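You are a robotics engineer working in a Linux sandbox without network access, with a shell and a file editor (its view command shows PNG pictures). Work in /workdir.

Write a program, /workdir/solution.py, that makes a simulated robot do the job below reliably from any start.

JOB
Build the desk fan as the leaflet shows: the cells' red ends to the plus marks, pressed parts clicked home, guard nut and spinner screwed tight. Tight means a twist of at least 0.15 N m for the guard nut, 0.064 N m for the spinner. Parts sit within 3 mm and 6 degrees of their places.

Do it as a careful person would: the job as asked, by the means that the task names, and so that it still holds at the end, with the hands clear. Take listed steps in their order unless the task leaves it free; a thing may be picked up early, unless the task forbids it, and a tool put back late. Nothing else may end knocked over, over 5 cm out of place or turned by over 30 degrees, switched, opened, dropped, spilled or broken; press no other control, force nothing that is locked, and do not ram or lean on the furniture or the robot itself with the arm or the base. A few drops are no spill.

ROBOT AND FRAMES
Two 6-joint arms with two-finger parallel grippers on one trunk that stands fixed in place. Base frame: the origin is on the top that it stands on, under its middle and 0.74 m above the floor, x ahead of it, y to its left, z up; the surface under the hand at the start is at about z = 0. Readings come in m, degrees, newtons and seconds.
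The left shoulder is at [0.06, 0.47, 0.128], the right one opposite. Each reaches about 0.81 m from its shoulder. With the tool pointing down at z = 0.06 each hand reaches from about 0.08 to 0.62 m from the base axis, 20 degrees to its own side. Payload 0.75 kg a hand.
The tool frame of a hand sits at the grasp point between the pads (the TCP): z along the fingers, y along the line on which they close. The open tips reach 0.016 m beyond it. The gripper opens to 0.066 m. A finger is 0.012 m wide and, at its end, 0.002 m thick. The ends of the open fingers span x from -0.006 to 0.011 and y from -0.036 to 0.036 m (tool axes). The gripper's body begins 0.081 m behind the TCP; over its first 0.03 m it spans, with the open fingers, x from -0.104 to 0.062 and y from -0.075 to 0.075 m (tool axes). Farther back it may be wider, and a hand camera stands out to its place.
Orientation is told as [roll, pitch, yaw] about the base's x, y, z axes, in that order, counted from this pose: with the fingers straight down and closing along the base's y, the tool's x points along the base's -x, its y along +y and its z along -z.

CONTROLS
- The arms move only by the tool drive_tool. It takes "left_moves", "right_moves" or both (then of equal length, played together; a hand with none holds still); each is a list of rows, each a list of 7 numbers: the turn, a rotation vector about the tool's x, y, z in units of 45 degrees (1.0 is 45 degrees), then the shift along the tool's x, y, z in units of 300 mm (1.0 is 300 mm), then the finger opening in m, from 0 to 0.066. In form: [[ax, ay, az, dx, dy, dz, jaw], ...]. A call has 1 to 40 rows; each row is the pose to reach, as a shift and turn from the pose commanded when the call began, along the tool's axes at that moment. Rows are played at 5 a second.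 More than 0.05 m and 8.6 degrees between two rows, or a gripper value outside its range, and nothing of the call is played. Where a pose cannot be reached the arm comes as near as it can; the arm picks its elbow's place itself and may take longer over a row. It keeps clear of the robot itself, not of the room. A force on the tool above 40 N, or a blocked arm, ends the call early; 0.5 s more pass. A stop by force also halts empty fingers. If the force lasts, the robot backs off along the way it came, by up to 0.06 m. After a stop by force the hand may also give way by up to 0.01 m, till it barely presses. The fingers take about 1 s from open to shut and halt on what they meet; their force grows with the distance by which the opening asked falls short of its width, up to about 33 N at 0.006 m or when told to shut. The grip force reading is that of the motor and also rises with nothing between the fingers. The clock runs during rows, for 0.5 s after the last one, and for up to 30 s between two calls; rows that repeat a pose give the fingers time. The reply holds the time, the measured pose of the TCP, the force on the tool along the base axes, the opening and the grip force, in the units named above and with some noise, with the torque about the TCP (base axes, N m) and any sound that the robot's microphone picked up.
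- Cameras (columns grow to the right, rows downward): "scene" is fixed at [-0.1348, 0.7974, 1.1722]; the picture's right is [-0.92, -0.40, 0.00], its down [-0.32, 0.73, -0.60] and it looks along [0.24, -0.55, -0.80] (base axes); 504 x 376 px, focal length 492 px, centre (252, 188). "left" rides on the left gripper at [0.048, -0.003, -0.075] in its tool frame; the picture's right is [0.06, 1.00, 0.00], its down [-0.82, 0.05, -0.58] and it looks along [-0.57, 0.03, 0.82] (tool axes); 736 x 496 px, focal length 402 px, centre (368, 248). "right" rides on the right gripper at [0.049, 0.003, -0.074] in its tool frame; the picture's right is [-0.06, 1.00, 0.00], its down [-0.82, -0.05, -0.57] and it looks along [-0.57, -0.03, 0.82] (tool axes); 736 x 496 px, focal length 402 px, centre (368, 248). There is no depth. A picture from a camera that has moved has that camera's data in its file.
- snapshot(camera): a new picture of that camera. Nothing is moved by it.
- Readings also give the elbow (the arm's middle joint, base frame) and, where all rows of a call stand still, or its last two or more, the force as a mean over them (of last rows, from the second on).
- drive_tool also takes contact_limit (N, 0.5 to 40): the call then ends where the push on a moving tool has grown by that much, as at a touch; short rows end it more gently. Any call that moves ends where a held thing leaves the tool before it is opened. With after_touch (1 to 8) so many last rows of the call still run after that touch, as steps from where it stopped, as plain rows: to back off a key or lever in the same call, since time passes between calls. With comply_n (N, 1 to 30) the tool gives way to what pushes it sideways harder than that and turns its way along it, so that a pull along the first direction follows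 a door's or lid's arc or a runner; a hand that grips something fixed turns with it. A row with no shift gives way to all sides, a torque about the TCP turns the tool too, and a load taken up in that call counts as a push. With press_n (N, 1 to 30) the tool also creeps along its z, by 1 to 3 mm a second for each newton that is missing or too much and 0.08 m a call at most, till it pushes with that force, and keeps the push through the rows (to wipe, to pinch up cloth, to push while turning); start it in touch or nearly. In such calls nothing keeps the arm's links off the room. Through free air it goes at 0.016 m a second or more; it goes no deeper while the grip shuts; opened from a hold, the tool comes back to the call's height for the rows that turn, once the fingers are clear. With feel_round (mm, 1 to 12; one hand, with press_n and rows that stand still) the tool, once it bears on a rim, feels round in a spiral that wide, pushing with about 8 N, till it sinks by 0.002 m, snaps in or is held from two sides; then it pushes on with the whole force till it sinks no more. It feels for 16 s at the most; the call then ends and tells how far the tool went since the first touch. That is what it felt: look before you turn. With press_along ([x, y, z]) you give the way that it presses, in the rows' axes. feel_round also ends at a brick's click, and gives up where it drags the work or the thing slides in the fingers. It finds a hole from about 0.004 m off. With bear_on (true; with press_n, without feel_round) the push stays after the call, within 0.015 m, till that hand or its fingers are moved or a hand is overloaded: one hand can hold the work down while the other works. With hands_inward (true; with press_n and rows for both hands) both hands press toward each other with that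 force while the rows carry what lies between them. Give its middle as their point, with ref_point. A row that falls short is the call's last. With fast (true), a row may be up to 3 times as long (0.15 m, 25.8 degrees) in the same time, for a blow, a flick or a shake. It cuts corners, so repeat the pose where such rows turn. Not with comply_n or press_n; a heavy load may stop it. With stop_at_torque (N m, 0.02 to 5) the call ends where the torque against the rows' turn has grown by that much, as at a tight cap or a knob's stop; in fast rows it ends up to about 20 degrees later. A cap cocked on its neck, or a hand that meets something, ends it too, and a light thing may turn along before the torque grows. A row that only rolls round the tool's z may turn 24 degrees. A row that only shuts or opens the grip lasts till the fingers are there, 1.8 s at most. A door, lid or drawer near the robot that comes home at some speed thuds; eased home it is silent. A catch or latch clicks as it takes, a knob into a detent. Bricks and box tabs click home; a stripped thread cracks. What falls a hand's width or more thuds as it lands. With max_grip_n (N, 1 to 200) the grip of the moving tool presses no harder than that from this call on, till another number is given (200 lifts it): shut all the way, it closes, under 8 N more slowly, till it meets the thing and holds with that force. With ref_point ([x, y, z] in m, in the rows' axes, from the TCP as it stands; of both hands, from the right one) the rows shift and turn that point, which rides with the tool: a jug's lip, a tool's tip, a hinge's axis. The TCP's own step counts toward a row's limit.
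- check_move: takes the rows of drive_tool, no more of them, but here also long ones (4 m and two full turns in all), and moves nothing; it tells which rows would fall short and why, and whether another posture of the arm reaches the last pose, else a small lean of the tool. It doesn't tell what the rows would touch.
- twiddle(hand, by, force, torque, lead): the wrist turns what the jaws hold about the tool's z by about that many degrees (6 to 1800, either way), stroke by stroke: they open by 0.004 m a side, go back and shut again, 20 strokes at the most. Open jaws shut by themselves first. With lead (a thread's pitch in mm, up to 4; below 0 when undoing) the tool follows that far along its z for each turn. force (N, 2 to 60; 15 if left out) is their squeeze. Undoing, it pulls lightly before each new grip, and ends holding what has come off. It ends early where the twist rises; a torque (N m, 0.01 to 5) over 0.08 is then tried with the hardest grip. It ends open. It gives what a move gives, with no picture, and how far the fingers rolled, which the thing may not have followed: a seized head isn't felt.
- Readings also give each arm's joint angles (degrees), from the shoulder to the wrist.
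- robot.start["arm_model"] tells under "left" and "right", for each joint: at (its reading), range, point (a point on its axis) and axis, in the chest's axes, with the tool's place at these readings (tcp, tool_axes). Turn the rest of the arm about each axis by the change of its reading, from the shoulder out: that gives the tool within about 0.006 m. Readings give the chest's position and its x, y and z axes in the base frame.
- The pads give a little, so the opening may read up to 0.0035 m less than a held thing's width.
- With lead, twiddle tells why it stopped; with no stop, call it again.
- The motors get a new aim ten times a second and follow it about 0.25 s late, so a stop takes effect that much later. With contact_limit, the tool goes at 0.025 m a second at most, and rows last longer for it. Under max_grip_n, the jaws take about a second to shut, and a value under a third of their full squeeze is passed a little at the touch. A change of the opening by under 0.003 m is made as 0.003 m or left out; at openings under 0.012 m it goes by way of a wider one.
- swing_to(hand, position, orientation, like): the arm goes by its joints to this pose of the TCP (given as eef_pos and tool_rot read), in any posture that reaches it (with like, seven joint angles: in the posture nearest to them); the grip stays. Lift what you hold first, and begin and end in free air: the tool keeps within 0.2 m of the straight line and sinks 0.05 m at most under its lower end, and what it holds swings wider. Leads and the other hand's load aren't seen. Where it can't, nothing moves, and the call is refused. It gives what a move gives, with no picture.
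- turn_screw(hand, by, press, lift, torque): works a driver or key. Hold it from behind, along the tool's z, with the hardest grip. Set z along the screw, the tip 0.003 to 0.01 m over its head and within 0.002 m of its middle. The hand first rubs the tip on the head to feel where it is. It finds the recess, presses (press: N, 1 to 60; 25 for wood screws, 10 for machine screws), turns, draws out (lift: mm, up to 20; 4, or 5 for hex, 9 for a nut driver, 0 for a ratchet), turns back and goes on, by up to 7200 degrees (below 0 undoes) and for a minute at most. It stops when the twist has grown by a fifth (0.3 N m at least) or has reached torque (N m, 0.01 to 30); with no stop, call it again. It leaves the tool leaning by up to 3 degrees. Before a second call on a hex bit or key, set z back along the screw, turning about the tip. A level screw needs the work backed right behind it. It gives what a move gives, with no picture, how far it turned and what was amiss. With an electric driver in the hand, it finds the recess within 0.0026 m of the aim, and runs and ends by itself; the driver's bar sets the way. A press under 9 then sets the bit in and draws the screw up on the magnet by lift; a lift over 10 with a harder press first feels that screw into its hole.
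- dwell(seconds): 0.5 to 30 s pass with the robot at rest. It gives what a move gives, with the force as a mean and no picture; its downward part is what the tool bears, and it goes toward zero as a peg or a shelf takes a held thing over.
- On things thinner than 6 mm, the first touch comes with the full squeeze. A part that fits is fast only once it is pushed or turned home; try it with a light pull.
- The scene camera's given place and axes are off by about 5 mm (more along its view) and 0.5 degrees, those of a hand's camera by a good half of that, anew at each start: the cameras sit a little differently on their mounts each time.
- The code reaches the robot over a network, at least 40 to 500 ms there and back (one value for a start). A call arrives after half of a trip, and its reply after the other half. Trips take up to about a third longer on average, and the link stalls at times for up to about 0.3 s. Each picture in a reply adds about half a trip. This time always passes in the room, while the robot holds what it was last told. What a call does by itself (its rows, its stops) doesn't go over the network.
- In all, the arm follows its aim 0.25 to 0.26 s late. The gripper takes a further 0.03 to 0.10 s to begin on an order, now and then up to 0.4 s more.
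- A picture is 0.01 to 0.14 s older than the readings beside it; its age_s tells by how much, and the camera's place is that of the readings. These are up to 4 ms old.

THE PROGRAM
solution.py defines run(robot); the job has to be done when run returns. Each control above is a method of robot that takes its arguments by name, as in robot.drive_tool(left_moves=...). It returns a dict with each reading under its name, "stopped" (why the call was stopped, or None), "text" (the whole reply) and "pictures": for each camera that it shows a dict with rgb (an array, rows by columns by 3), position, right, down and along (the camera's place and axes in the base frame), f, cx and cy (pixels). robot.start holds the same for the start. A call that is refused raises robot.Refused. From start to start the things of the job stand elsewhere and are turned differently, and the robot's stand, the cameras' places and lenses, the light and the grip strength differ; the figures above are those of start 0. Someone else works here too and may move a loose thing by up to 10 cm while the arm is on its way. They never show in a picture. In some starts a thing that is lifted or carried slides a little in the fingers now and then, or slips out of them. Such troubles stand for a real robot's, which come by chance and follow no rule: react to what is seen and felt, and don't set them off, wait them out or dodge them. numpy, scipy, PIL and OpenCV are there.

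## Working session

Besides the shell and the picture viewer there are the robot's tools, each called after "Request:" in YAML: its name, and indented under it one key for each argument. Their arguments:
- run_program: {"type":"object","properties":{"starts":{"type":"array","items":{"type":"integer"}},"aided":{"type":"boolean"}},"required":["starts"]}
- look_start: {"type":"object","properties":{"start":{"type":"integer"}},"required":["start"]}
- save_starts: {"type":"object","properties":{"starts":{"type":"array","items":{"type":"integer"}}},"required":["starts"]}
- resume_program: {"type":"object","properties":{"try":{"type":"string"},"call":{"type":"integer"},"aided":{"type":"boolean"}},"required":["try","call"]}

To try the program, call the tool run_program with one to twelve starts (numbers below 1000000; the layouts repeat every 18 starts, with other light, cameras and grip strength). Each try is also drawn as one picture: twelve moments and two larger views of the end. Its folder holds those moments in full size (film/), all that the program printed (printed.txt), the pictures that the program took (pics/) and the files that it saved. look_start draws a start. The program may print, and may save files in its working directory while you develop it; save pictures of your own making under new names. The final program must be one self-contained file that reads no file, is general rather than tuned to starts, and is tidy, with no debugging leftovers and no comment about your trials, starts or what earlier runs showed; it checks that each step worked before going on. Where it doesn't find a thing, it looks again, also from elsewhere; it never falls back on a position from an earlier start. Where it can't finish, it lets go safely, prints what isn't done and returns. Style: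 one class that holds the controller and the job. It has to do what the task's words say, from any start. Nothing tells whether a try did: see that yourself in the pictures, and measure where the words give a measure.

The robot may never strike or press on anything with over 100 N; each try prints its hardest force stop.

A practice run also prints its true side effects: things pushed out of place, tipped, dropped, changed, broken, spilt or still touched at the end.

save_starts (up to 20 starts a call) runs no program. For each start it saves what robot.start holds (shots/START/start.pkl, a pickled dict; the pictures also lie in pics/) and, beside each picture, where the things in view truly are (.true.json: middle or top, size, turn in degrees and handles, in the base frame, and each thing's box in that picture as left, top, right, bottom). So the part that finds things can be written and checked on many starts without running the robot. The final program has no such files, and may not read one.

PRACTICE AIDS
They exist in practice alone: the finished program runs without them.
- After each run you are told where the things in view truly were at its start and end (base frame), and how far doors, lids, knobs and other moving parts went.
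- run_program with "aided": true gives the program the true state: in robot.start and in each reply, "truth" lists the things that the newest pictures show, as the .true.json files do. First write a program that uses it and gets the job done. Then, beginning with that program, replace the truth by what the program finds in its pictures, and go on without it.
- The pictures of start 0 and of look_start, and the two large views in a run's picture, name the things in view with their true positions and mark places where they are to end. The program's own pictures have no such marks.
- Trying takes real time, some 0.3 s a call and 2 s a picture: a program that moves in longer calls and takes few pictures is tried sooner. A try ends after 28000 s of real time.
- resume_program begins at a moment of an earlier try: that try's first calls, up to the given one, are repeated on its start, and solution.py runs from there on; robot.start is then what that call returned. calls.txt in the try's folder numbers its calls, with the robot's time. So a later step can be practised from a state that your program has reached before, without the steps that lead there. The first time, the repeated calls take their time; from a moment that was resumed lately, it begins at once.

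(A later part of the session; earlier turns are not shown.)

```bash
cd /workdir; cat src/60_builder.py
```

```text
# ---------------------------------------------------------------- the robot and the job

STAND = np.array([disc(52, 900)] + [disc(r, top, at[:2]) for at in SHOULDERS.values() for r, top in ((108, 80), (80, 190))])
NEAREST_LEAFLET = (385, -290, 290)
# Poses of the left tool (x, y, z, yaw, lean) that show its half of the mat; the right tool mirrors them.
VANTAGES = np.array([(170, 160, 300, 0, 15), (400, 230, 270, 45, 20), (450, 440, 300, -90, 15),
                     (540, 410, 280, -165, 20), (330, 330, 310, -135, 20), (370, 100, 310, -165, 20)])
DETOURS = np.array([(0, 0, 0, 0, 0), (-30, 30, -30, 20, -5), (-30, -10, -50, -15, 0)])
# Ways to look at a point: the tool's yaw, its lean and the pitch of the arm's plane.
OUTLOOKS = ((0, 0, 10), (90, 10, 20), (150, 0, 30), (-90, 10, 20))
LEANS = ((0,), (10, -10), (20, -20), (30, -30), (40, -40))
# Twists by which a part may lie off its seat.
ASKEW = np.array([(0, 0, 0, 0, 0, 0), (0, 0, 7, 0, 0, 0)] + [np.r_[0, 0, 5, 0, 0, 0] + sign * size * np.eye(6)[axis]
                 for axis, size in ((0, 5), (1, 5), (3, 10), (4, 10)) for sign in (1, -1)])
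IDEAL_AXIS = np.array([240, 5])
STROKE = (-150, 120)
PINCH_GAP = 46.0
# With a straighter elbow, the shoulder's friction under the weight of the foot reads as an overload.
LOADED_ELBOW = 66.0


class Setback(Exception):
    """A step went wrong; another try may put it right."""


def alike(thing, t, mm, degrees):
    """Whether the thing stands at that pose, as far as its looks tell."""
    return (norm(thing.pose[:2, 3] - t[:2, 3]) < mm
            and abs(wrap(yaw_of(thing.pose) - yaw_of(t), thing.kind.period or 1)) < degrees)


def apart(thing, other):
    """The least distance between the outlines of two things, seen from above."""
    return min(distances(a.kind.blocks, upright(a.pose), carry(upright(b.pose, -99), b.kind.rim)).min()
               for a, b in ((thing, other), (other, thing)))


def loaded(arm):
    return arm.part is not None and arm.part.name == "foot"


def tipped(arm):
    """By how many degrees the held part has turned between the pads."""
    return tilt_of(inverse(arm.first_grip) @ arm.grip)


def imagined(name, t):
    return SimpleNamespace(kind=KIT[name], pose=t)


class FanBuilder:
    def __init__(self, robot):
        self.robot, self.reply = robot, robot.start
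        self.arms = [self.new_arm(name) for name in SHOULDERS]
        self.parts, self.fan, self.fixtures, self.walls = [], [], [], [wedge(*NEAREST_LEAFLET)]
        self.sightings, self.tried, self.site, self.last_seen, self.clicks, self.sweeps = [], [], None, None, 0, 0
        self.steps = [("finding the parts", "survey"), ("placing the foot", "place_foot")]
        self.steps += [(f"fitting the {'second ' * index}{name}", "install", name, index)
                       for name, sort in KIT.items() for index in range(len(sort.seats))]

    # ------------------------------------------------------------ readings and plain moves

    def new_arm(self, name):
        read, view = self.read_tool(name), make_view(self.reply["pictures"][name])
        return SimpleNamespace(name=name, side=np.sign(SHOULDERS[name][1]), aim=read, adrift=True, parked=False,
                               mount=inverse(read) @ view.pose, balance=white_balance(view, read, WIDEST),
                               offsets=np.zeros(12), doubt=np.diag(OFFSET_SIGMAS ** 2), sag=SAG.copy(),
                               jaw=WIDEST, part=None, grip=None, first_grip=None, width=0.0)

    def call(self, control, **arguments):
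        """Uses a control, and keeps count of the joints that are heard to click home or to come apart."""
        reply = getattr(self.robot, control)(**arguments)
        heard = str(reply.get("heard"))
        self.clicks += heard.count("snap") - heard.count("pop")
        if control not in ("snapshot", "check_move"):
            self.reply = reply
        return reply

    def read_tool(self, name):
        rot = Rotation.from_euler("xyz", self.reply[name + "_tool_rot"], degrees=True).as_matrix()
        return pose(rot, 1000 * np.array(self.reply[name + "_eef_pos"])) @ DOWN

    def read_joints(self, arm):
        return solve(arm.name, self.read_tool(arm.name))

    def joints(self, arm):
        return self.read_joints(arm) + arm.offsets[:6]

    def tool(self, arm):
        """Where the tool truly is."""
        return forward(arm.name, self.joints(arm))

    def gap(self, arm):
        return 1000 * self.reply[arm.name + "_grip_width"]

    def rows(self, arm, aims):
        moves = [twist_of(inverse(arm.aim) @ aim) for aim in aims]
        return {arm.name + "_moves": [np.r_[move[3:] / 45, move[:3] / 300, arm.jaw / 1000].tolist() for move in moves]}

    def play(self, arm, aims, **options):
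        """Commands one tool pose a row. False tells that the arm was stopped or fell short."""
        steps, last, longer = [], arm.aim, 3 if options.get("fast") else 1
        for aim in aims:
            move = twist_of(inverse(last) @ aim)
            count = int(np.ceil(max(norm(move[:3]) / 49, norm(move[3:]) / 8.4, 0.5) / longer))
            steps += [last @ from_twist(move * k / count) for k in range(1, count + 1)]
            last = aim
        arm.parked = False
        for first in range(0, len(steps), 40):
            reply = self.call("drive_tool", **self.rows(arm, steps[first:first + 40]), **options)
            arm.aim = steps[:first + 40][-1]
            cut = reply["stopped"] or any("as far as" in key for key in reply)
            if cut:
                self.take_command(arm)
            self.check_grip(arm, cut)
            if cut:
                return False
        return True

    def take_command(self, arm):
        """Makes the commanded pose known again after a call that changed it by itself."""
        arm.aim, arm.adrift = forward(arm.name, self.read_joints(arm) + arm.sag), True
        angles = Rotation.from_matrix((arm.aim @ DOWN)[:3, :3]).as_euler("xyz", degrees=True)
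        try:
            self.call("swing_to", hand=arm.name, position=(arm.aim[:3, 3] / 1000).tolist(), orientation=angles.tolist())
        except self.robot.Refused:
            arm.aim = self.read_tool(arm.name)
        else:
            arm.adrift = False

    def check_grip(self, arm, wait=False):
        """Fingers that have closed further than the part allows have lost it."""
        if arm.part and wait:
            self.play(arm, [arm.aim] * 5)
        if arm.part and self.gap(arm) < min(0.8 * arm.width, arm.width - 1.3):
            part, arm.part = arm.part, None
            part.pose = self.tool(arm) @ arm.grip
            if part.seat is not None and norm((part.pose - self.place_of(part))[:3, 3]) < 40:
                raise Setback(f"the {part.name} slipped out of the fingers at its place")
            self.lose(part, "slipped out of the fingers")

    def follow(self, arm, path, rest=2, free=True):
        """Takes the joints along a path, leading each by its sag and its play, and rests them there."""
        start = here = self.joints(arm)
        heading, aims = np.zeros(6), []
        for q in np.clip(path, *JOINT_ENDS + arm.offsets[:6] - arm.sag + np.outer((1, -1), PLAY)):
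            moving = np.abs(q - here) > STILL
            heading, here = np.where(moving, np.sign(q - here), heading), np.where(moving, q, here)
            aims.append(here - arm.offsets[:6] + arm.sag + heading * PLAY)
        if rest:
            aims += aims[-1:] * (rest - 1) + [aims[-1] - heading * PLAY * (0, 1, 1, 0, 0, 0)]
        done = self.play(arm, [forward(arm.name, aim) for aim in aims])
        if free and not done and norm((self.tool(arm) - forward(arm.name, here))[:3, 3]) > 12:
            raise Setback(f"the {arm.name} arm was held up on its way")
        if free and done and rest and not arm.adrift:
            trust = ramp(np.abs(here - start).max(), -20, 15)
            arm.sag = np.clip(arm.sag + trust * (here - self.joints(arm)), SAG - 2, SAG + 2)
        return done

    def glide(self, arm, goal, speed=12, rest=2, free=True):
        """Takes the tool straight to a pose."""
        start = self.tool(arm)
        count = 1 + int(norm(goal[:3, 3] - start[:3, 3]) / 15 + norm(turn_of(inverse(start) @ goal)) / 10)
        return self.follow(arm, paced(arm.name, straight(arm.name, start, goal, count), speed), rest, free)

    def rise(self, arm, by):
        tool = self.tool(arm)
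        self.glide(arm, self.lifted(arm, tool, tool[2, 3] + by), speed=8 if loaded(arm) else 20)

    def miss(self, arm, goal):
        """How far the finger tips, or the part that they hold, lie from their place at the goal."""
        return ((self.tool(arm) - goal) @ (arm.grip if arm.part else TIPS))[:3, 3]

    def nearby(self, arm, goal):
        """Joints for a pose close by. Since joints start with a jerk, those that can be spared stay as they are."""
        here, exact = self.joints(arm), solve(arm.name, goal)
        return aimed(arm, goal, np.where(np.abs(exact - here) < LAZY, here, exact), [0, 1, 4])

    def creep(self, arm, goal, free=True):
        self.follow(arm, paced(arm.name, [self.joints(arm), self.nearby(arm, goal)], 12), free=free)

    def trim(self, arm, goal, movers=(0, 4), free=True):
        """Takes up most of a small miss with the joints that move finely: the waist and those of the wrist."""
        here = self.joints(arm)
        self.follow(arm, [here + 0.8 * (aimed(arm, goal, here, list(movers)) - here)], free=free)

    def sink(self, arm, goal, within=0.5, deep=1.0):
        """Comes down on a pose in ever shorter steps."""
        for tries in range(16):
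            miss, slackness = self.miss(arm, goal), 1 + max(tries - 6, 0) / 5
            if miss[2] > 4:
                self.glide(arm, raised(goal, 6 if miss[2] > 10 else 2.5))
            elif abs(miss[2]) > deep * slackness:
                self.creep(arm, raised(goal, 0.3 if miss[2] > 0 else 1))
            elif norm(miss[:2]) > within * slackness:
                self.trim(arm, goal)
            else:
                return
        raise Setback(f"the {arm.name} hand does not get to its place")

    def roll(self, arm, by, pace=24, **options):
        """Turns the wrist alone."""
        count = max(1, int(np.ceil(abs(by) / pace)))
        aims = [arm.aim @ rot_z(by * k / count) for k in range(1, count + 1)]
        return self.play(arm, aims + aims[-1:] * 3, fast=abs(by) / count > 8, **options)

    def set_jaw(self, arm, width):
        arm.jaw = float(np.clip(width, 0, WIDEST))
        self.play(arm, [arm.aim] * 2)

    def push(self, arm, force, over=None, along=-UP):
        """Bears down with so many N, where the tool is or straight over a pose. Only `along` makes for a side load."""
        goal = self.tool(arm)
        if over is not None:
            goal = raised(over, goal[2, 3] - over[2, 3])
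        q = self.nearby(arm, goal)
        levers = along @ joint_twists(arm.name, q, shift(*(goal @ TIPS)[:3, 3]))[:3] * np.degrees(1) / 1000
        give = np.degrees(levers * force / STIFFNESS)
        play = arm.sag + PLAY * np.where(np.abs(levers) > 0.05, np.sign(levers), 0)
        start, end = solve(arm.name, arm.aim), q - arm.offsets[:6] + play + give
        return self.play(arm, [forward(arm.name, start + (end - start) * min(k / 3, 1)) for k in range(1, 6)])

    # ------------------------------------------------------------ keeping clear

    def holder(self, part):
        return next((arm for arm in self.arms if arm.part is part), None)

    def standing(self, *without):
        """The parts on the mat or in the fan, but for those named."""
        return [p for p in self.parts if not self.holder(p) and all(p is not other for other in without)]

    def loose(self, *without):
        return self.standing(*without, *self.fan)

    def clearance(self, tool, gap, things, arm=None):
        """The least distance of a hand, with what that arm holds, from the things and from the room."""
        balls = hand_balls(gap)
        if arm and arm.part:
            points = carry(arm.grip, arm.part.kind.rim)
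            balls = np.vstack([balls, np.c_[points, np.zeros(len(points))]])
        points = carry(tool, balls[:, :3])
        rooms = [distances(thing.kind.blocks, thing.pose, points) for thing in things]
        rooms += [(planes[:, :3] @ points.T + planes[:, 3:]).max(0) for planes in self.walls]
        rooms += [distances(STAND, np.eye(4), points)] + [points[:, 2]] * bool(arm)
        return (np.min(rooms, axis=0) - balls[:, 3]).min()

    def lifted(self, arm, tool, level):
        """The pose raised to a level, and drawn toward the shoulder as far as it takes to keep the elbow bent."""
        high = raised(tool, max(level - tool[2, 3], 0))
        inward = unit(np.r_[SHOULDERS[arm.name][:2] - tool[:2, 3], 0])
        carrying = arm.part and arm.part.seat is None
        bend = min(solve(arm.name, tool)[2] - 1, LOADED_ELBOW if loaded(arm) else 50) if carrying else 0
        for pull in range(0, 200, 5):
            if solve(arm.name, shift(*pull * inward) @ high)[2] > max(bend, JOINT_RANGE[0, 2]):
                return shift(*pull * inward) @ high
        return tool

    def travel(self, arm, goal, rest=2, alone=True):
        """Goes up, over and down to a pose by the lowest way that is clear, the other arm being out of the way."""
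        if alone:
            self.park(self.arms[arm is self.arms[0]])
        if arm.adrift:
            self.take_command(arm)
        start, things, ways = self.tool(arm), self.standing() + self.fixtures, []
        for level in (0, 70, 100, 130, 160, 190, 220, 250, 280):
            ends = [self.lifted(arm, end, level) for end in (start, goal)]
            over = np.linspace(*[solve(arm.name, end) for end in ends], 16)
            room = min(self.clearance(forward(arm.name, q), WIDEST, things, arm) for q in over)
            ways.append((min(room, 22) - level / 100, ends, over))
            if room >= 22:
                break
        _, ends, over = max(ways, key=lambda way: way[0])
        legs = [straight(arm.name, start, ends[0], 6), over, straight(arm.name, ends[1], goal, 6)]
        self.follow(arm, [q for leg in legs if np.ptp(leg, axis=0).max() > 0.01 or leg is over
                          for q in paced(arm.name, leg, 15 if loaded(arm) else 35)], rest)

    def meets_itself(self, arm, tool):
        """Whether the robot tells that the arm would meet its own base on coming down to the pose."""
        if from_base(arm, tool) > 240:
            return False
        self.park(arm)
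        closer = shift(*6 * unit((SHOULDERS[arm.name] - tool[:3, 3]) * (1, 1, 0))) @ tool
        down = [solve(arm.name, raised(closer, up)) - arm.offsets[:6] for up in range(72, -4, -15)]
        here = self.read_joints(arm)
        over = np.r_[down[0][0], here[1:5], down[0][5]]
        way = [(here + over) / 2, over] + down
        return "body" in self.call("check_move", **self.rows(arm, [forward(arm.name, q) for q in way]))["text"]

    def park(self, arm):
        if not arm.parked:
            self.travel(arm, shift(280, 437 * arm.side, 200) @ DOWN, rest=0, alone=False)
            arm.parked = True

    # ------------------------------------------------------------ looking

    def look(self, arm):
        view = make_view(self.call("snapshot", camera=arm.name)["pictures"][arm.name], arm.balance)
        view.arm, view.joints, view.gap = arm, self.read_joints(arm), self.gap(arm)
        return self.orient(view)

    def orient(self, view):
        """Gives the view the camera's pose as the present calibration has it."""
        arm = view.arm
        view.tool, view.read = forward(arm.name, view.joints + arm.offsets[:6]), camera_of(arm, view.joints)
        slopes = np.c_[joint_twists(arm.name, view.joints + arm.offsets[:6], view.read), np.eye(6)]
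        view.sigmas = np.sqrt(np.diag(slopes @ arm.doubt @ slopes.T) + (1.5 * SIGHT_SIGMAS) ** 2)
        view.pose = view.read.copy()
        view.mask = finger_mask(view, view.tool, view.gap)
        return view

    def look_from(self, arm, tools):
        """A view from the first of these poses that is within reach and clear, as a list of one or none."""
        for tool in tools:
            if slack(arm, tool) > 0 and self.clearance(tool, WIDEST, self.standing(), arm) > 22:
                arm.jaw = arm.jaw if arm.part else WIDEST
                self.travel(arm, tool)
                return [self.look(arm)]
        return []

    def look_round(self, arm, point, distance):
        """Views of a point from one side after the other."""
        plane = rot_z(bearing(point - SHOULDERS[arm.name]))
        for yaw, lean, pitch in OUTLOOKS:
            tools = [plane @ rot_y(-pitch - more) @ rot_z(arm.side * yaw) @ DOWN @ rot_y(lean) for more in (0, 10, 20, 30, -10)]
            ahead = carry(arm.mount, distance * unit((0, -0.2, 1)))
            yield from self.look_from(arm, [shift(*point - carry(tool, ahead)) @ tool for tool in tools])

    def sweep(self, arm, detour):
        """Views of the arm's half of the mat."""
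        views = []
        for vantage in VANTAGES:
            views += self.look_from(arm, [shift(x, arm.side * y, z) @ rot_z(arm.side * yaw) @ DOWN @ rot_y(lean)
                                          for x, y, z, yaw, lean in (vantage + detour, vantage)])
        return views

    def free_arms(self, point):
        """The arms that hold nothing, the one nearer to the point first."""
        return sorted((arm for arm in self.arms if not arm.part), key=lambda arm: norm(point - SHOULDERS[arm.name]))

    def sight(self, view, thing, reach=0):
        """Fits a thing that stands on the mat to the view, within so many pixels of where it is believed to be."""
        item = body(thing.kind.shape, thing.pose)
        others = [body(p.kind.shape, p.pose, free=False, grow=1.5) for p in self.standing(thing)]
        if reach:
            slide(view, item, others, reach)
        return settle(view, thing.kind, item, others)

    def sight_fingers(self, view):
        """Finds the camera's place in the hand from the fingers in the picture."""
        view.mask, view.pose = None, view.read.copy()
        item = body(fingers_shape(view.gap), view.tool, free=False)
        pixels, _ = best_shift(view, item, [], 36)
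        view.pose = view.pose @ shift(*-pixels / 4)
        found = fit([(view, item)], [tie(None, view, view.read, OFFSET_SIGMAS[6:])], reaches=(16, 10, 6, 3))[0]
        if found.share > 0.7:
            self.sightings.append(sighting(found.samples, 0.2 * SIGHT_SIGMAS))
        self.orient(view)

    def note(self, part, finds):
        """Keeps what the fits tell of the part's place, for calibrating."""
        for found in finds:
            if found.sighting and part.pose[2, 3] < 1:
                found.sighting.spot = part.spot
                self.sightings.append(found.sighting)

    def recalibrate(self, views=()):
        calibrate(self.arms, self.sightings)
        for part in self.loose():
            if any(s.spot is part.spot for s in self.sightings):
                part.pose = upright(part.spot.pose)
        for view in views:
            self.orient(view)

    def missing(self, names=KIT):
        return [name for name in names if sum(p.name == name for p in self.parts) < KIT[name].count]

    def take_stock(self, views, names):
        """Adds the parts of the named kinds that the views agree on, and calibrates on them."""
        reach = 8 + 18 * max((view.sigmas[3:].max() for view in views), default=0)
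        finds = []
        for find in (f for view in views for f in hunt(view, names, self.standing())):
            if not any(f.kind is find.kind and alike(f, find.pose, 4, 8) for f in finds):
                find.views = [view for view in views if shown_share(view, find) > 0.5]
                find.checks = [self.sight(view, find, reach) for view in find.views]
                find.support = sum(check.score or -0.15 * (check.count > 60) for check in find.checks)
                finds.append(find)
        for find in sorted(finds, key=lambda f: -f.support):
            sort = find.kind
            if find.support > 0.3 and self.missing([sort.name]) and all(
                    distances(p.kind.blocks, p.pose, [find.pose[:3, 3]])[0] > 0.5 * sort.core for p in self.loose()):
                cradled = sort.name == "cell" and np.mean(
                    [mat_beside(view, check.pose) for view, check in zip(find.views, find.checks) if check.good]) < 0.4
                part = SimpleNamespace(name=sort.name, kind=sort, pose=upright(find.pose, CRADLE * cradled),
                                       spot=SimpleNamespace(pose=find.pose), seat=None, rise=0.0)
                self.parts.append(part)
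                self.note(part, find.checks)
        self.recalibrate(views)

    def lose(self, part, why):
        self.parts = [p for p in self.parts if p is not part]
        self.fan = [p for p in self.fan if p is not part]
        self.last_seen = upright(part.pose)[:3, 3]
        raise Setback(f"the {part.name} {why}")

    def search(self):
        """Looks for the parts that are missing: first round the place where one was lost, then everywhere."""
        arms = self.free_arms(self.last_seen)
        for view in self.look_round(arms[0], self.last_seen, 300):
            self.take_stock([view], self.missing())
            if not self.missing():
                return
        self.sweeps += 1
        for arm in arms:
            self.take_stock(self.sweep(arm, DETOURS[self.sweeps % len(DETOURS)]), self.missing())
            if not self.missing():
                return
        raise Setback("not found: " + ", ".join(self.missing()))

    def locate(self, arm, part, reach=0):
        """Measures from close by where a part is, and tells whether that is still where it was."""
        view = self.look(arm)
        if part.seat is not None:
            return bool(self.sight_fan(view, part))
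        for pixels, looser in ((reach, 0), (80, 0), (80, 3)):
            view.sigmas[2] += looser
            found = self.sight(view, part, pixels)
            if found.good:
                break
        else:
            self.lose(part, "is not where it was")
        stayed = alike(part, found.pose, 12, 8)
        part.pose = found.pose if part.kind.period else shift(*found.pose[:3, 3]) @ rot_z(yaw_of(part.pose))
        part.spot = SimpleNamespace(pose=part.pose)
        return stayed

    def sight_held(self, view, guess, sigmas, reaches):
        """Fits the part in the hand, starting from a guess of how it lies there."""
        view.pose, view.free = view.read.copy(), False
        item = body(view.arm.part.kind.shape, view.tool @ guess)
        found = fit([(view, item)], [tie(None, item, item.pose, sigmas, inverse(guess) @ TIPS)], reaches=reaches)[0]
        found.grip, view.free = inverse(view.tool) @ item.pose, True
        return found

    def measure_grip(self, view, again=True):
        """Finds how the part lies in the hand. It may have slid between the pads, or turned about them."""
        arm = view.arm
        found = self.sight_held(view, arm.grip, (1.5, 0.3, 1.5, 1, 2, 1.5), (12, 8, 5, 3))
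        steady = (0.25, 0.25, 0.12, 0.5, 0.3, 0.5) if again else (1.0, 0.3, 1.5, 0.5, 0.3, 1.5)
        unmoved = self.sight_held(view, arm.grip, steady, (6, 3) if again else (12, 8, 5, 3))
        found = unmoved if unmoved.share > found.share - 0.08 else found
        for spread in (1, 2):
            if found.share < 0.65:
                others = [self.sight_held(view, TIPS @ from_twist(spread * np.array([x, 0, z, 0, turn, 0])) @ inverse(TIPS) @ arm.grip,
                                          (3, 0.5, 3, 5, 8, 5), (16, 10, 6, 3))
                          for x, z, turn in product((-5, 0, 5), (0, 3, 6), (-12, 0, 12))]
                found = max([found] + [f for f in others if f.count > 25 and f.share > max(found.share + 0.1, 0.62)],
                            key=lambda f: f.share)
        if found.share < 0.5:
            raise Setback(f"the {arm.part.name} is not seen in the hand")
        arm.grip = found.grip @ rot_z(0 if arm.part.kind.period else -yaw_of(inverse(arm.grip) @ found.grip))
        return found

    def fitted(self, name):
        return [p for p in self.fan if p.name == name]

    def place_of(self, part):
        """The part's place in the fan, going by the part that carries it."""
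        parent = self.fitted(part.kind.parent)[0]
        return upright(parent.pose @ inverse(parent.seat) @ part.seat, part.seat[2, 3])

    def sight_fan(self, view, doubtful=None):
        """Fits the fan as far as it is built, and moves it to where the hand sees it. False if it is not there.

        A doubtful part is left free to be off its place; the fit of that part is returned."""
        arm, view.pose = view.arm, view.read.copy()
        parts = self.fan + [doubtful] * (doubtful is not None and all(p is not doubtful for p in self.fan))
        bodies = [body(p.kind.built, p.pose) for p in parts]
        ties = [tie(None, view, view.read, view.sigmas), tie(None, bodies[0], upright(parts[0].pose), (1, 1, 0.3, 0.1, 0.1, 1.5))]
        for part, item in zip(parts[1:], bodies[1:]):
            carrier = [p.name for p in parts].index(part.kind.parent)
            play = (3, 3, 2, 3, 3, 6) if part is doubtful else (0.15,) * 6 if part.kind.clicks else (0.5, 0.5, 0.5, 0.4, 0.4, 0.8)
            ties.append(tie(bodies[carrier], item, inverse(parts[carrier].seat) @ raised(part.seat, part.rise), play))
        held = [body(arm.part.kind.shape, view.tool @ arm.grip, free=False, grow=1.0)] if arm.part else []
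        finds = fit([(view, item) for item in bodies], ties, held, (14, 9, 5, 3), most=350)
        sure = [found for found, part in zip(finds, parts) if part is not doubtful]
        if sum(found.count * (found.share - 0.42) for found in sure) < 15:
            return False
        for part, item in zip(parts, bodies):
            part.pose = view.read @ inverse(view.pose) @ item.pose
        return next((found for found, part in zip(finds, parts) if part is doubtful), finds[0])

    def watch_fan(self, view, doubtful=None):
        """Sights the fan before the hand goes to it. If it has moved, it is looked for and the step begins anew."""
        found = self.sight_fan(view, doubtful)
        if not found:
            self.find_fan()
            raise Setback("the fan had moved")
        return found

    def find_fan(self):
        """Looks for the fan from the side, in case it has slid or turned."""
        foot = self.fan[0]
        middle = carry(foot.pose, (0, 15, 40))
        for arm in self.free_arms(middle):
            for view in self.look_round(arm, middle, 250):
                before, guesses = [p.pose for p in self.fan], []
                for yaw in range(-72, 73, 6):
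                    item = body(foot.kind.shape, foot.pose @ on_axis(0) @ rot_z(yaw) @ inverse(on_axis(0)))
                    guesses.append((slide(view, item, [], 170), item.pose))
                for _, guess in sorted(guesses, key=lambda g: -g[0])[:2]:
                    for part in self.fan:
                        part.pose = guess @ raised(part.seat, part.rise)
                    found = self.sight_fan(view)
                    if found and found.share > 0.6 and found.count > 100:
                        return
                for part, t in zip(self.fan, before):
                    part.pose = t
        raise Setback("the fan is not seen")
```

```bash
cd /workdir; cat src/30_parts.py; cat dev/devkit.py; cat src/80_run.py
```

```text
# ---------------------------------------------------------------- the kit
# Each part's frame has its origin under its middle and z up, as it stands on the mat and in the fan.

def rounded(half_x, half_y, corner, z):
    return [(sx * (half_x - corner + corner * np.cos(a)), sy * (half_y - corner + corner * np.sin(a)), z)
            for sx in (1, -1) for sy in (1, -1) for a in np.linspace(0, np.pi / 2, 6)]


def trimmed(piece, keep):
    """The piece with only those edge samples for which keep(x, y, z) holds."""
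    piece.edges = piece.edges[keep(*piece.edges[:, :3].T)]
    return piece


def post(*steps, colour=PALE, base=0.0):
    """Round steps of (radius, top), one upon the other."""
    profile = [(0, base)]
    for radius, top in steps:
        profile += [(radius, profile[-1][1]), (radius, top)]
    return lathe(profile + [(0, profile[-1][1])], colour)


def ring(inner, outer, z0, z1, colour=PALE):
    return lathe([(inner, z0 + 1), (inner, z0), (outer, z0), (outer, z1), (inner, z1), (inner, z0 + 1)], colour)


def puck(radius, height, chamfer, colour):
    return lathe([(0, 0), (radius, 0), (radius, height - chamfer), (radius - chamfer, height), (0, height)], colour)


def foot_shape():
    top = 19.6
    plate = solid(rounded(62.0, 68.0, 10.3, 2.2) + rounded(62.0, 68.0, 10.3, top), hides=False)
    walls = [box(*b, 2, top, seen=False) for b in
             ((-62, -37.8, -58, 58), (37.8, 62, -58, 58), (-52, 52, -68, -57.3), (-52, 52, -2.6, 68))]
    marks = [outline(rectangle(x0, x1, y - half, y + half, 8.7))
             for y in (-43.4, -16.4) for x0, x1, half in ((2.6, 21.3, 6.9), (-18.0, -6.9, 1.1))]
    socket = shape(box(-16.2, 16.2, -12.2, 12.2, top, 33.5, hides=False), opening(-11.2, 11.2, -7.2, 7.2, 32.0, 90, 50),
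                   repeated(shape(box(11.2, 16.2, -12.2, 12.2, top, 33, seen=False),
                                  box(-16.2, 16.2, 7.2, 12.2, top, 33, seen=False)), 2))
    return shape(plate, *walls, opening(-37.8, 37.8, -57.3, -2.6, top), *marks, placed(socket, shift(0, 33.0)),
                 placed(post((2.8, 28.7), base=top, colour=ANY), shift(48.0, 54.0)))


def cell_shape():
    def barrel(x0, x1, colour):
        angles = np.linspace(0, 2 * np.pi, 28, endpoint=False)
        return solid([(x, 9.0 * np.cos(a), 9.0 + 9.0 * np.sin(a)) for x in (x0, x1) for a in angles], colour)

    def terminal(x, radius):
        corners = [(radius * np.cos(a), radius * np.sin(a), 0) for a in np.linspace(0, 2 * np.pi, 28, endpoint=False)]
        return placed(outline(corners), shift(x, 0, 9) @ rot_y(90 * np.sign(x)))
    band = 23.1
    red = barrel(band, 31.0, RED)
    red.edges[red.edges[:, 0] < band + 1e-3, 13] = ANY
    return shape(trimmed(barrel(-31.9, band, BLUE), lambda x, y, z: x < band - 1e-3), red,
                 terminal(-32.3, 6.3), terminal(31.2, 5.1))


def lid_shape():
    return box(-39.7, 39.7, -29.3, 29.3, 4.6, 18.0)


def yoke_shape():
    low, high, fork = 14.8, 21.3, 45.7
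    prongs = [trimmed(box(26.9, 34.9, *sorted((4.2 * s, 10.9 * s)), fork, 58.6), lambda x, y, z: z > fork + 1e-3)
              for s in (1, -1)]
    arm = trimmed(box(26.9, 34.9, -10.9, 10.9, high, fork),
                  lambda x, y, z: ((z < fork - 1e-3) | (np.abs(y) < 4)) & ((z > high + 1e-3) | (x < 28)))
    bar = trimmed(box(-34.9, 34.9, -10.9, 10.9, low, high), lambda x, y, z: (z < high - 1e-3) | (np.abs(x) < 26))
    return shape(box(-11.2, 11.2, -6.7, 6.7, 0, low), bar, repeated(shape(arm, *prongs), 2))


def pod_shape():
    return shape(lathe([(0, 0), (22.3, 0), (25.9, 8.5), (25.9, 43.5), (24.9, 44.4), (0, 44.4)]),
                 repeated(box(25, 36.9, -4.0, 4.0, 19.4, 28.5), 2), box(-11.0, 11.0, -14.0, 14.0, 44.4, 46.3),
                 post((10.8, 58.3), base=46.3), post((2.5, 87.4), base=58.3, colour=ANY))


def back_guard_shape():
    ear = shape(trimmed(box(65, 84.7, -8.9, 8.9, 27.0, 31.7), lambda x, y, z: x > 66),
                placed(post((3.5, 35.2), (2.5, 43.7), base=31.7), shift(76.9)))
    return shape(ring(62.7, 66.0, 15.6, 31.7), lathe([(15, 0), (26.7, 0), (26.7, 2.7), (15, 2.7)]),
                 opening(-11.2, 11.2, -14.2, 14.2, 2.7), repeated(ear, 2))


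def front_guard_shape():
    return shape(ring(62.9, 66.1, 0, 12.0), post((18.9, 35.3), (4.7, 40.6), base=23.9),
                 repeated(placed(ring(3.7, 8.6, 0, 4.0), shift(77.0)), 2))


def propeller_hub():
    return lathe([(2.5, 19), (2.5, 0), (14.0, 0), (14.0, 19.7), (2.5, 19.7), (2.5, 19)], TEAL)


def propeller_shape():
    corners = np.array([(10.3, 10.1, 1.1), (29.2, 39.0, 0.9), (20.9, 50.4, 3.8), (9.0, 55.1, 6.3), (-4.0, 55.7, 8.4),
                        (-16.8, 53.2, 10.1), (-28.0, 46.8, 11.1), (-34.6, 34.6, 12.0), (-29.1, 34.5, 11.8),
                        (-20.0, 29.1, 11.9), (-13.5, 21.8, 11.8), (-6.9, 11.8, 11.9)])
    blade = [line(a, b, *(unit(np.cross(b - a, UP)) / 50 + s * UP for s in (1, -1)), TEAL)
             for a, b in zip(corners, corners[1:])]
    return shape(propeller_hub(), repeated(shape(*blade, solid(corners - 1.5 * UP, seen=False)), 3))


def knob_shape():
    return puck(11.0, 13.7, 1.2, DARK)


def nut_shape():
    return lathe([(11.2, 1), (11.2, 0), (19.1, 0), (19.1, 10.5), (12.3, 10.5), (11.2, 9.3), (11.2, 1)])


def spinner_shape():
    return puck(11.1, 16.0, 1.3, PALE)


def clip_shape():
    return puck(7.5, 14.0, 1.2, ORANGE)


def cap_shape():
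    return puck(18.9, 9.9, 1.3, TEAL)


def block(half_x, half_y, top, corner=0.0, at=(0, 0)):
    """A bound of something, for keeping clear of it: an upright prism with round corners."""
    return [*at, half_x, half_y, corner, top]


def disc(radius, top, at=(0, 0)):
    return block(radius, radius, top, radius, at)


def distances(blocks, t, points):
    """How far each point is from the nearest of the blocks, which stand at the pose t."""
    local = carry(inverse(t), points)[:, None]
    beyond = np.abs(local[..., :2] - blocks[:, :2]) - blocks[:, 2:4] + blocks[:, 4:5]
    flat = np.linalg.norm(np.maximum(beyond, 0), axis=2) + np.minimum(beyond.max(2), 0) - blocks[:, 4]
    beyond = np.stack([flat, local[..., 2] - blocks[:, 5]], -1)
    return (np.linalg.norm(np.maximum(beyond, 0), axis=2) + np.minimum(beyond.max(2), 0)).min(1)


def rim_points(blocks, step=12.0):
    """Points round the outline of the blocks, at their base."""
    points = []
    for x, y, half_x, half_y, corner, _ in blocks:
        angles = np.linspace(0, 2 * np.pi, 4 * int(np.ceil(max(half_x, half_y) * 1.6 / step)), endpoint=False)
        outward = np.c_[np.cos(angles), np.sin(angles)]
        square = np.clip(outward * 1.42, -1, 1) * (half_x - corner, half_y - corner)
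        points.append(np.c_[(x, y) + square + corner * outward, 0 * angles])
    return np.vstack(points)


def grips(width, z, yaws=(0, 180), at=(0, 0), cost=0.0):
    """Ways to hold a part: how wide it is there, and where the middle of the finger tips lies."""
    return [SimpleNamespace(width=width, tips=shift(*at, z) @ rot_z(yaw) @ DOWN, cost=cost) for yaw in yaws]


def kind(piece, colour, blocks, period, holds, seats=(), entry=0.0, top=None, parent="foot", probes=(),
         clicks=False, force=3, spring=0.0, thread=None, stall=5.0, opening=12.0):
    """What is known of a kind of part.

    period: the turn after which it looks the same (0 if round); seats: its poses in the foot's frame;
    entry: how far over its seat it first meets the fan; stall: how far over it a light push may leave it;
    top: the gap and the height of fingers that press on it; probes: telling places and their colours;
    force: the hardest push in N that it gets while it is held; spring: how far a spring at its -x end has to give;
    thread: its pitch and the twist in N m that it is tightened to; opening: how far the fingers open to leave it."""
    blocks = np.array(blocks, float)
    radius = (np.hypot(*(np.abs(blocks[:, :2]) + blocks[:, 2:4] - blocks[:, 4:5]).T) + blocks[:, 4]).max()
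    return SimpleNamespace(shape=piece, built=piece, colour=colour, blocks=blocks, period=period, grips=holds,
                           seats=seats, entry=entry, top=top, parent=parent, probes=probes, clicks=clicks, force=force,
                           spring=spring, thread=thread, stall=stall, opening=opening, turns=range(0, 360, period or 20),
                           count=max(len(seats), 1), height=blocks[:, 5].max(), radius=radius,
                           core=blocks[0, 2:4].min(), rim=rim_points(blocks))


def on_axis(z, x=0.0):
    return shift(x, 33, z)


DOWN = np.diag([-1.0, 1.0, -1.0, 1.0])
TIPS = shift(3, 0, 17)
ALL_ROUND = range(0, 360, 20)
CRADLE = 4.0
KIT = {
    "foot": kind(foot_shape(), PALE, [block(62, 68, 20, 10), block(17, 13, 34, at=(0, 33)), disc(4, 30, (48, 54))], 360,
                 grips(24.4, 23, at=(0, 33))),
    "cell": kind(cell_shape(), BLUE, [block(33, 9.2, 18)], 360, grips(18.2, 7),
                 [shift(0, -43.5, 11), shift(0, -16.5, 11)], 11, (7, 17.2), clicks=True, force=15, spring=0.9, stall=8,
                 opening=5, probes=[((27.5, 0, 16), RED), ((-24, 0, 16), BLUE)]),
    "lid": kind(lid_shape(), PALE, [block(40, 29.5, 19)], 180, grips(59, 10),
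                [shift(0, -30, 15)], 7, (20, 18), clicks=True, force=23, probes=[((0, 0, 18), PALE)]),
    "knob": kind(knob_shape(), DARK, [disc(11, 14)], 0, grips(22, 6, ALL_ROUND),
                 [shift(48, 54, 22)], 10, (4, 13.7), clicks=True, force=23, probes=[((0, 4, 14), DARK)]),
    "yoke": kind(yoke_shape(), PALE, [block(35, 11, 59)], 180, grips(21.6, 15),
                 [on_axis(21)], 16, (4, 21.3), clicks=True, force=27, stall=7),
    "pod": kind(pod_shape(), PALE, [disc(26, 45), block(37, 4, 27), disc(11, 88)], 180,
                grips(52, 28) + grips(52, 28, (30, 150, 210, 330), cost=4),
                [on_axis(47.8)], 15, (38, 44.4), "yoke", clicks=True, force=27, stall=7),
    "back guard": kind(back_guard_shape(), PALE, [disc(66, 32), block(85, 9, 45)], 180,
                       grips(3.2, 20, at=(0, 64.4)) + grips(3.2, 20, at=(0, -64.4)),
                       [on_axis(91.3)], 15, (38, 2.7), "pod", stall=3.5, probes=[((0, 0, 1), MAT)]),
    "nut": kind(nut_shape(), PALE, [disc(19, 11)], 0, grips(38, 3, ALL_ROUND),
                [on_axis(94.3)], 14, (28, 10.5), "pod", thread=(1.25, 0.17), stall=10, opening=10),
    "propeller": kind(propeller_shape(), TEAL, [disc(16, 20), disc(57, 13)], 120, grips(28, 12.5, range(52, 360, 60)),
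                      [on_axis(108.3)], 28, (16, 19.7), "pod", stall=6),
    "spinner": kind(spinner_shape(), PALE, [disc(11, 16)], 0, grips(22, 6, ALL_ROUND),
                    [on_axis(127.9)], 9, (4, 16), "pod", thread=(0.84, 0.09), stall=7, opening=10,
                    probes=[((0, 0, 16), PALE)]),
    "front guard": kind(front_guard_shape(), PALE, [disc(66, 30), disc(19, 42), block(86, 9, 5)], 180,
                        grips(37.8, 30) + grips(37.8, 30, (20, 160, 200, 340), cost=2),
                        [on_axis(123.0)], 14, (20, 35.3), "back guard", stall=2.5, probes=[((0, 10, 35), PALE)]),
    "clip": kind(clip_shape(), ORANGE, [disc(7.5, 14)], 0, grips(15, 6, ALL_ROUND),
                 [on_axis(127.2, 77), on_axis(127.2, -77)], 9, None, "back guard", clicks=True, stall=5.5),
    "cap": kind(cap_shape(), TEAL, [disc(19, 10)], 0, grips(38, 2.5, ALL_ROUND),
                [on_axis(158.8)], 7, (10, 9.9), "front guard", clicks=True, force=23, probes=[((0, 0, 10), TEAL)]),
}
for kind_name, kind_of_part in KIT.items():
    kind_of_part.name = kind_name
# Once on its shaft the propeller may turn, so only its hub is looked for, and its blades may hide anything.
KIT["propeller"].built = shape(propeller_hub(), tubes=[(0, 0, 14, 56, 1, 12)])


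# ---- dev only
import pickle, time, sys, os, traceback
np.set_printoptions(suppress=True, linewidth=200, precision=1)
cv2.setNumThreads(1)
TRUE = {'weighted foot':'foot','long cell':'cell','battery lid':'lid','speed knob':'knob','yoke':'yoke','motor pod':'pod','back guard':'back guard','guard nut':'nut','three-blade propeller':'propeller','spinner':'spinner','front guard':'front guard','rim clip':'clip','centre cap':'cap'}
OUT = open('dev.txt', 'a')
def tp(t): return shift(t['centre'][0]*1000, t['centre'][1]*1000, 0) @ rot_z(t['yaw'])
class Spy:
    def __init__(s, robot): s._r = robot; s.start = robot.start; s.Refused = robot.Refused; s.n = 0; s.shot = None; s.log = []
    def __getattr__(s, name):
        def f(**kw):
            s.n += 1
            try: r = getattr(s._r, name)(**kw)
            except s.Refused as e: print('   #%d %s REFUSED %s' % (s.n, name, str(e)[:200]), file=OUT, flush=True); raise
            if name == 'snapshot': s.shot = r
            else: s.log.append((s.n, name, kw, {k: v for k, v in r.items() if k not in ('pictures', 'truth', 'text')}))
            extra = {k: v for k, v in r.items() if v and not (k.startswith(('left_', 'right_', 'chest', 'stopped in')) or 'joints allow' in k or k in ('text', 'clock', 'pictures', 'truth', 'stops so far'))}
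            if extra and name != 'snapshot' or 'heard' in extra: print('   #%d %s %s' % (s.n, name, str(extra)[:260]), file=OUT, flush=True)
            return r
        return f
class Dev(FanBuilder):
    met = 0
    def __init__(s, robot, resume=None):
        s.shots = 0; s.tag = ''; s.t0 = time.time(); s.detail = False
        if resume: s.robot = Spy(robot); s.restore('/workdir/runs/%s.pkl' % resume); s.call('dwell', seconds=0.5); s.robot.n = s.calls + 1
        else: super().__init__(Spy(robot))
    def look(s, arm):
        v = super().look(arm); s.shots += 1; v.name = '%03d_%s_%s' % (s.shots, arm.name[0], s.tag); v.truth = s.robot.shot.get('truth')
        p = s.robot.shot['pictures'][arm.name]; v.raw = p['rgb']
        pickle.dump(dict(pic=p, arm={k: x for k, x in vars(arm).items() if k != 'part'}, held=arm.part and arm.part.name, joints=v.joints, gap=v.gap, truth=v.truth, n=s.robot.n,
                         parts=[(q.name, 'fitted' if any(q is f for f in s.fan) else 'loose', q.pose, q.seat, q.rise) for q in s.parts], fan=[q.name for q in s.fan], tools={a.name: s.tool(a) for a in s.arms}), open(v.name + '.pkl', 'wb'))
        return v
    def say(s, *a): print('[%d t%.0f r%.0f p%d]' % (s.robot.n, s.reply['clock'], time.time() - s.t0, s.shots), *[round(float(x), 2) if isinstance(x, float) else x for x in a], file=OUT, flush=True)
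    def checkpoint(s, name):
        s.calls = s.robot.n; kinds = [p.kind for p in s.parts]
        for p in s.parts: p.kind = None
        pickle.dump({k: v for k, v in vars(s).items() if k not in ('robot', 'reply', 't0')}, open('cp_%s.pkl' % name, 'wb'))
        for p, k in zip(s.parts, kinds): p.kind = k
        s.say('=====', name)
    def restore(s, path):
        vars(s).update(pickle.load(open(path, 'rb')))
        for p in s.parts: p.kind = KIT[p.name]
        for a in s.arms: a.balance = getattr(a, 'balance', np.ones(3))
    def persist(s, label, method, *a):
        s.tag = ''.join(map(str, a)).replace(' ', '') or method; s.checkpoint(s.tag); ok = super().persist(label, method, *a); s.truths(); return ok
    def recover(s): s.say('RECOVER after', s.why); return super().recover()
    def true_pose(s, part):
        c = [t for t in (s.robot.shot or {}).get('truth') or [] if TRUE.get(t['name']) == part.name]
        return min(c, key=lambda t: norm((tp(t) - part.pose)[:2, 3])) if c else None
    def truths(s):
        T = (s.robot.shot or {}).get('truth') or []; f = [t for t in T if t['name'] == 'weighted foot']
        if f and s.fan:
            F = inverse(tp(f[0])); s.say('  truth foot', f[0]['centre'][:2], f[0]['yaw'], [(TRUE[t['name']], *carry(F, 1000 * np.array(t['centre'])).round().astype(int).tolist(), round(wrap(t['yaw'] - f[0]['yaw']))) for t in T if TRUE.get(t['name']) in [p.name for p in s.fan[-2:]] and t is not f[0] and norm(carry(F, 1000 * np.array(t['centre']))[:2]) < 100])
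    def survey(s):
        super().survey(); s.say('walls', [int(w[0, 3]) for w in s.walls], 'fixtures', [np.r_[f.pose[:2, 3], 2 * f.kind.blocks[0, 2:4]].astype(int).tolist() for f in s.fixtures])
    def choose_site(s):
        t = super().choose_site(); s.say('site', (t @ on_axis(0))[:2, 3], yaw_of(t), [p.name for p in s.parts if p.name != 'foot' and s.hinders(p, t)]); return t
    def recalibrate(s, views=()):
        super().recalibrate(views)
        if not views: s.say('calib', *[a.offsets for a in s.arms], max(x.misfit for x in s.sightings))
    def take_stock(s, views, names):
        n = len(s.parts); super().take_stock(views, names)
        if s.site is not None: s.say('stock', names, [(p.name, p.pose[:3, 3].round()) for p in s.parts[n:]])
    def choose(s, part, goals):
        p = super().choose(part, goals)
        s.say('choose', part.name, part.pose[:3, 3], *(['NONE'] if p is None else [p.arm.name, 'lean %.0f gap %.0f score %.1f' % (180 - tilt_of(p.grasp), p.gap, p.score), 'q', solve(p.arm.name, part.pose @ p.grasp).round()]), *['met', s.met] * bool(s.met)); s.met = 0; return p
    def sight(s, view, thing, reach=0):
        f = super().sight(view, thing, reach)
        if s.site is not None and hasattr(thing, 'name'): s.say('  sight', thing.name, '%.2f %.2f %d' % (f.share, f.outline, f.count), '' if f.good else 'BAD', twist_of(inverse(thing.pose) @ f.pose)[[0, 1, 5]])
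        return f
    def measure_grip(s, view, again=True):
        g = view.arm.grip; f = super().measure_grip(view, again)
        s.say('  held %.2f %d' % (f.share, f.count), twist_of(inverse(TIPS) @ view.arm.grip @ inverse(g) @ TIPS), 'gap', view.gap); return f
    def sight_fan(s, view, doubtful=None):
        global fit
        old = s.fan[0].pose; keep = fit; got = []
        def spy(*a, **k): got.append(keep(*a, **k)); return got[-1]
        fit = spy
        try: r = super().sight_fan(view, doubtful)
        finally: fit = keep
        names = [p.name for p in s.fan] + ['?']
        s.say('  fan', '' if r else 'NOMATCH', ' '.join('%s %.2f/%d' % (n[:5], f.share, f.count) for n, f in zip(names, got[0]) if f.count > 15), twist_of(inverse(old) @ s.fan[0].pose)[[0, 1, 2, 5]],
              *(['miss', doubtful.name, twist_of(inverse(raised(s.place_of(doubtful), doubtful.rise)) @ doubtful.pose), 'rise', float(doubtful.rise)] if doubtful is not None else []))
        return r
    def offs(s, arm):
        if arm.part and arm.part.seat is not None:
            return (s.tool(arm) @ arm.grip - s.place_of(arm.part))[:3, 3]
    def sink(s, arm, goal, **k):
        n = s.robot.n; super().sink(arm, goal, **k)
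        if s.robot.n - n > 9: s.say('  sink', s.robot.n - n, (s.tool(arm) - goal)[:3, 3])
    def creep(s, arm, goal, free=True):
        r = super().creep(arm, goal, free)
        if not free and s.offs(arm) is not None: s.trail = getattr(s, 'trail', []) + ['%.1f(%.1f)' % (s.offs(arm)[2], norm(s.offs(arm)[:2]))]
        return r
    def push(s, arm, force, over=None, along=-UP):
        r = super().push(arm, force, over, along)
        if over is not None:
            s.say('  push', arm.name[0], force, s.offs(arm) if s.offs(arm) is not None else (s.tool(arm) - over)[:3, 3], 'F', np.round(s.reply[arm.name + '_ft_force']), ' '.join(getattr(s, 'trail', []))); s.trail = []
        return r
    def twist(s, arm):
        m = super().twist(arm); key = s.robot.n
        if getattr(s, 'twisted', None) != key: s.twisted = key; s.twists = getattr(s, 'twists', []) + ['%.0f:%.2f' % (s.read_joints(arm)[5], m)]
        return m
    def stroke(s, arm, part, friction):
        z = s.tool(arm)[:3, 3]; r = super().stroke(arm, part, friction); s.say('  stroke', r, float(friction), ' '.join(s.twists), s.tool(arm)[:3, 3] - z); s.twists = []; return r
    def press(s, part): s.say('press', part.name, s.clicks_due()); super().press(part); s.say('pressed', s.clicks_due())
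    def pinch(s, part): s.say('pinch', s.clicks_due()); s.detail = True; super().pinch(part); s.detail = False; s.say('pinched', s.clicks_due())
    def trim(s, arm, goal, movers=(0, 4), free=True):
        m = s.miss(arm, goal); super().trim(arm, goal, movers, free)
        if s.detail: s.say('  trim', m, s.miss(arm, goal), 'q', s.joints(arm).round(), 'sag', arm.sag)
        if not free: s.trail = getattr(s, 'trail', []) + ['t(%.1f)' % norm(s.miss(arm, goal)[:2])]
    def set_jaw(s, arm, width):
        t = s.tool(arm); super().set_jaw(arm, width)
        if s.detail: s.say('  jaw', float(s.gap(arm)), 'moved', (s.tool(arm) - t)[:3, 3], 'F', np.round(s.reply[arm.name + '_ft_force']), s.reply[arm.name + '_finger_force'])
    def meets_itself(s, arm, tool):
        r = super().meets_itself(arm, tool)
        if r: s.met = getattr(s, 'met', 0) + 1
        return r
_init = Setback.__init__
def _note(e, *a): _init(e, *a); Dev.why = a[0]; print('   SETBACK', a[0], file=OUT, flush=True)
Setback.__init__ = _note; Dev.why = ''
def run(robot):
    s = Dev(robot, RESUME)
    try: s.build()
    except Exception: traceback.print_exc(file=OUT); OUT.flush(); raise
    finally: s.say('END', s.steps[:1], 'cpu', time.process_time()); pickle.dump(s.robot.log, open('log.pkl', 'wb'))
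def run(robot):
    FanBuilder(robot).build()
```

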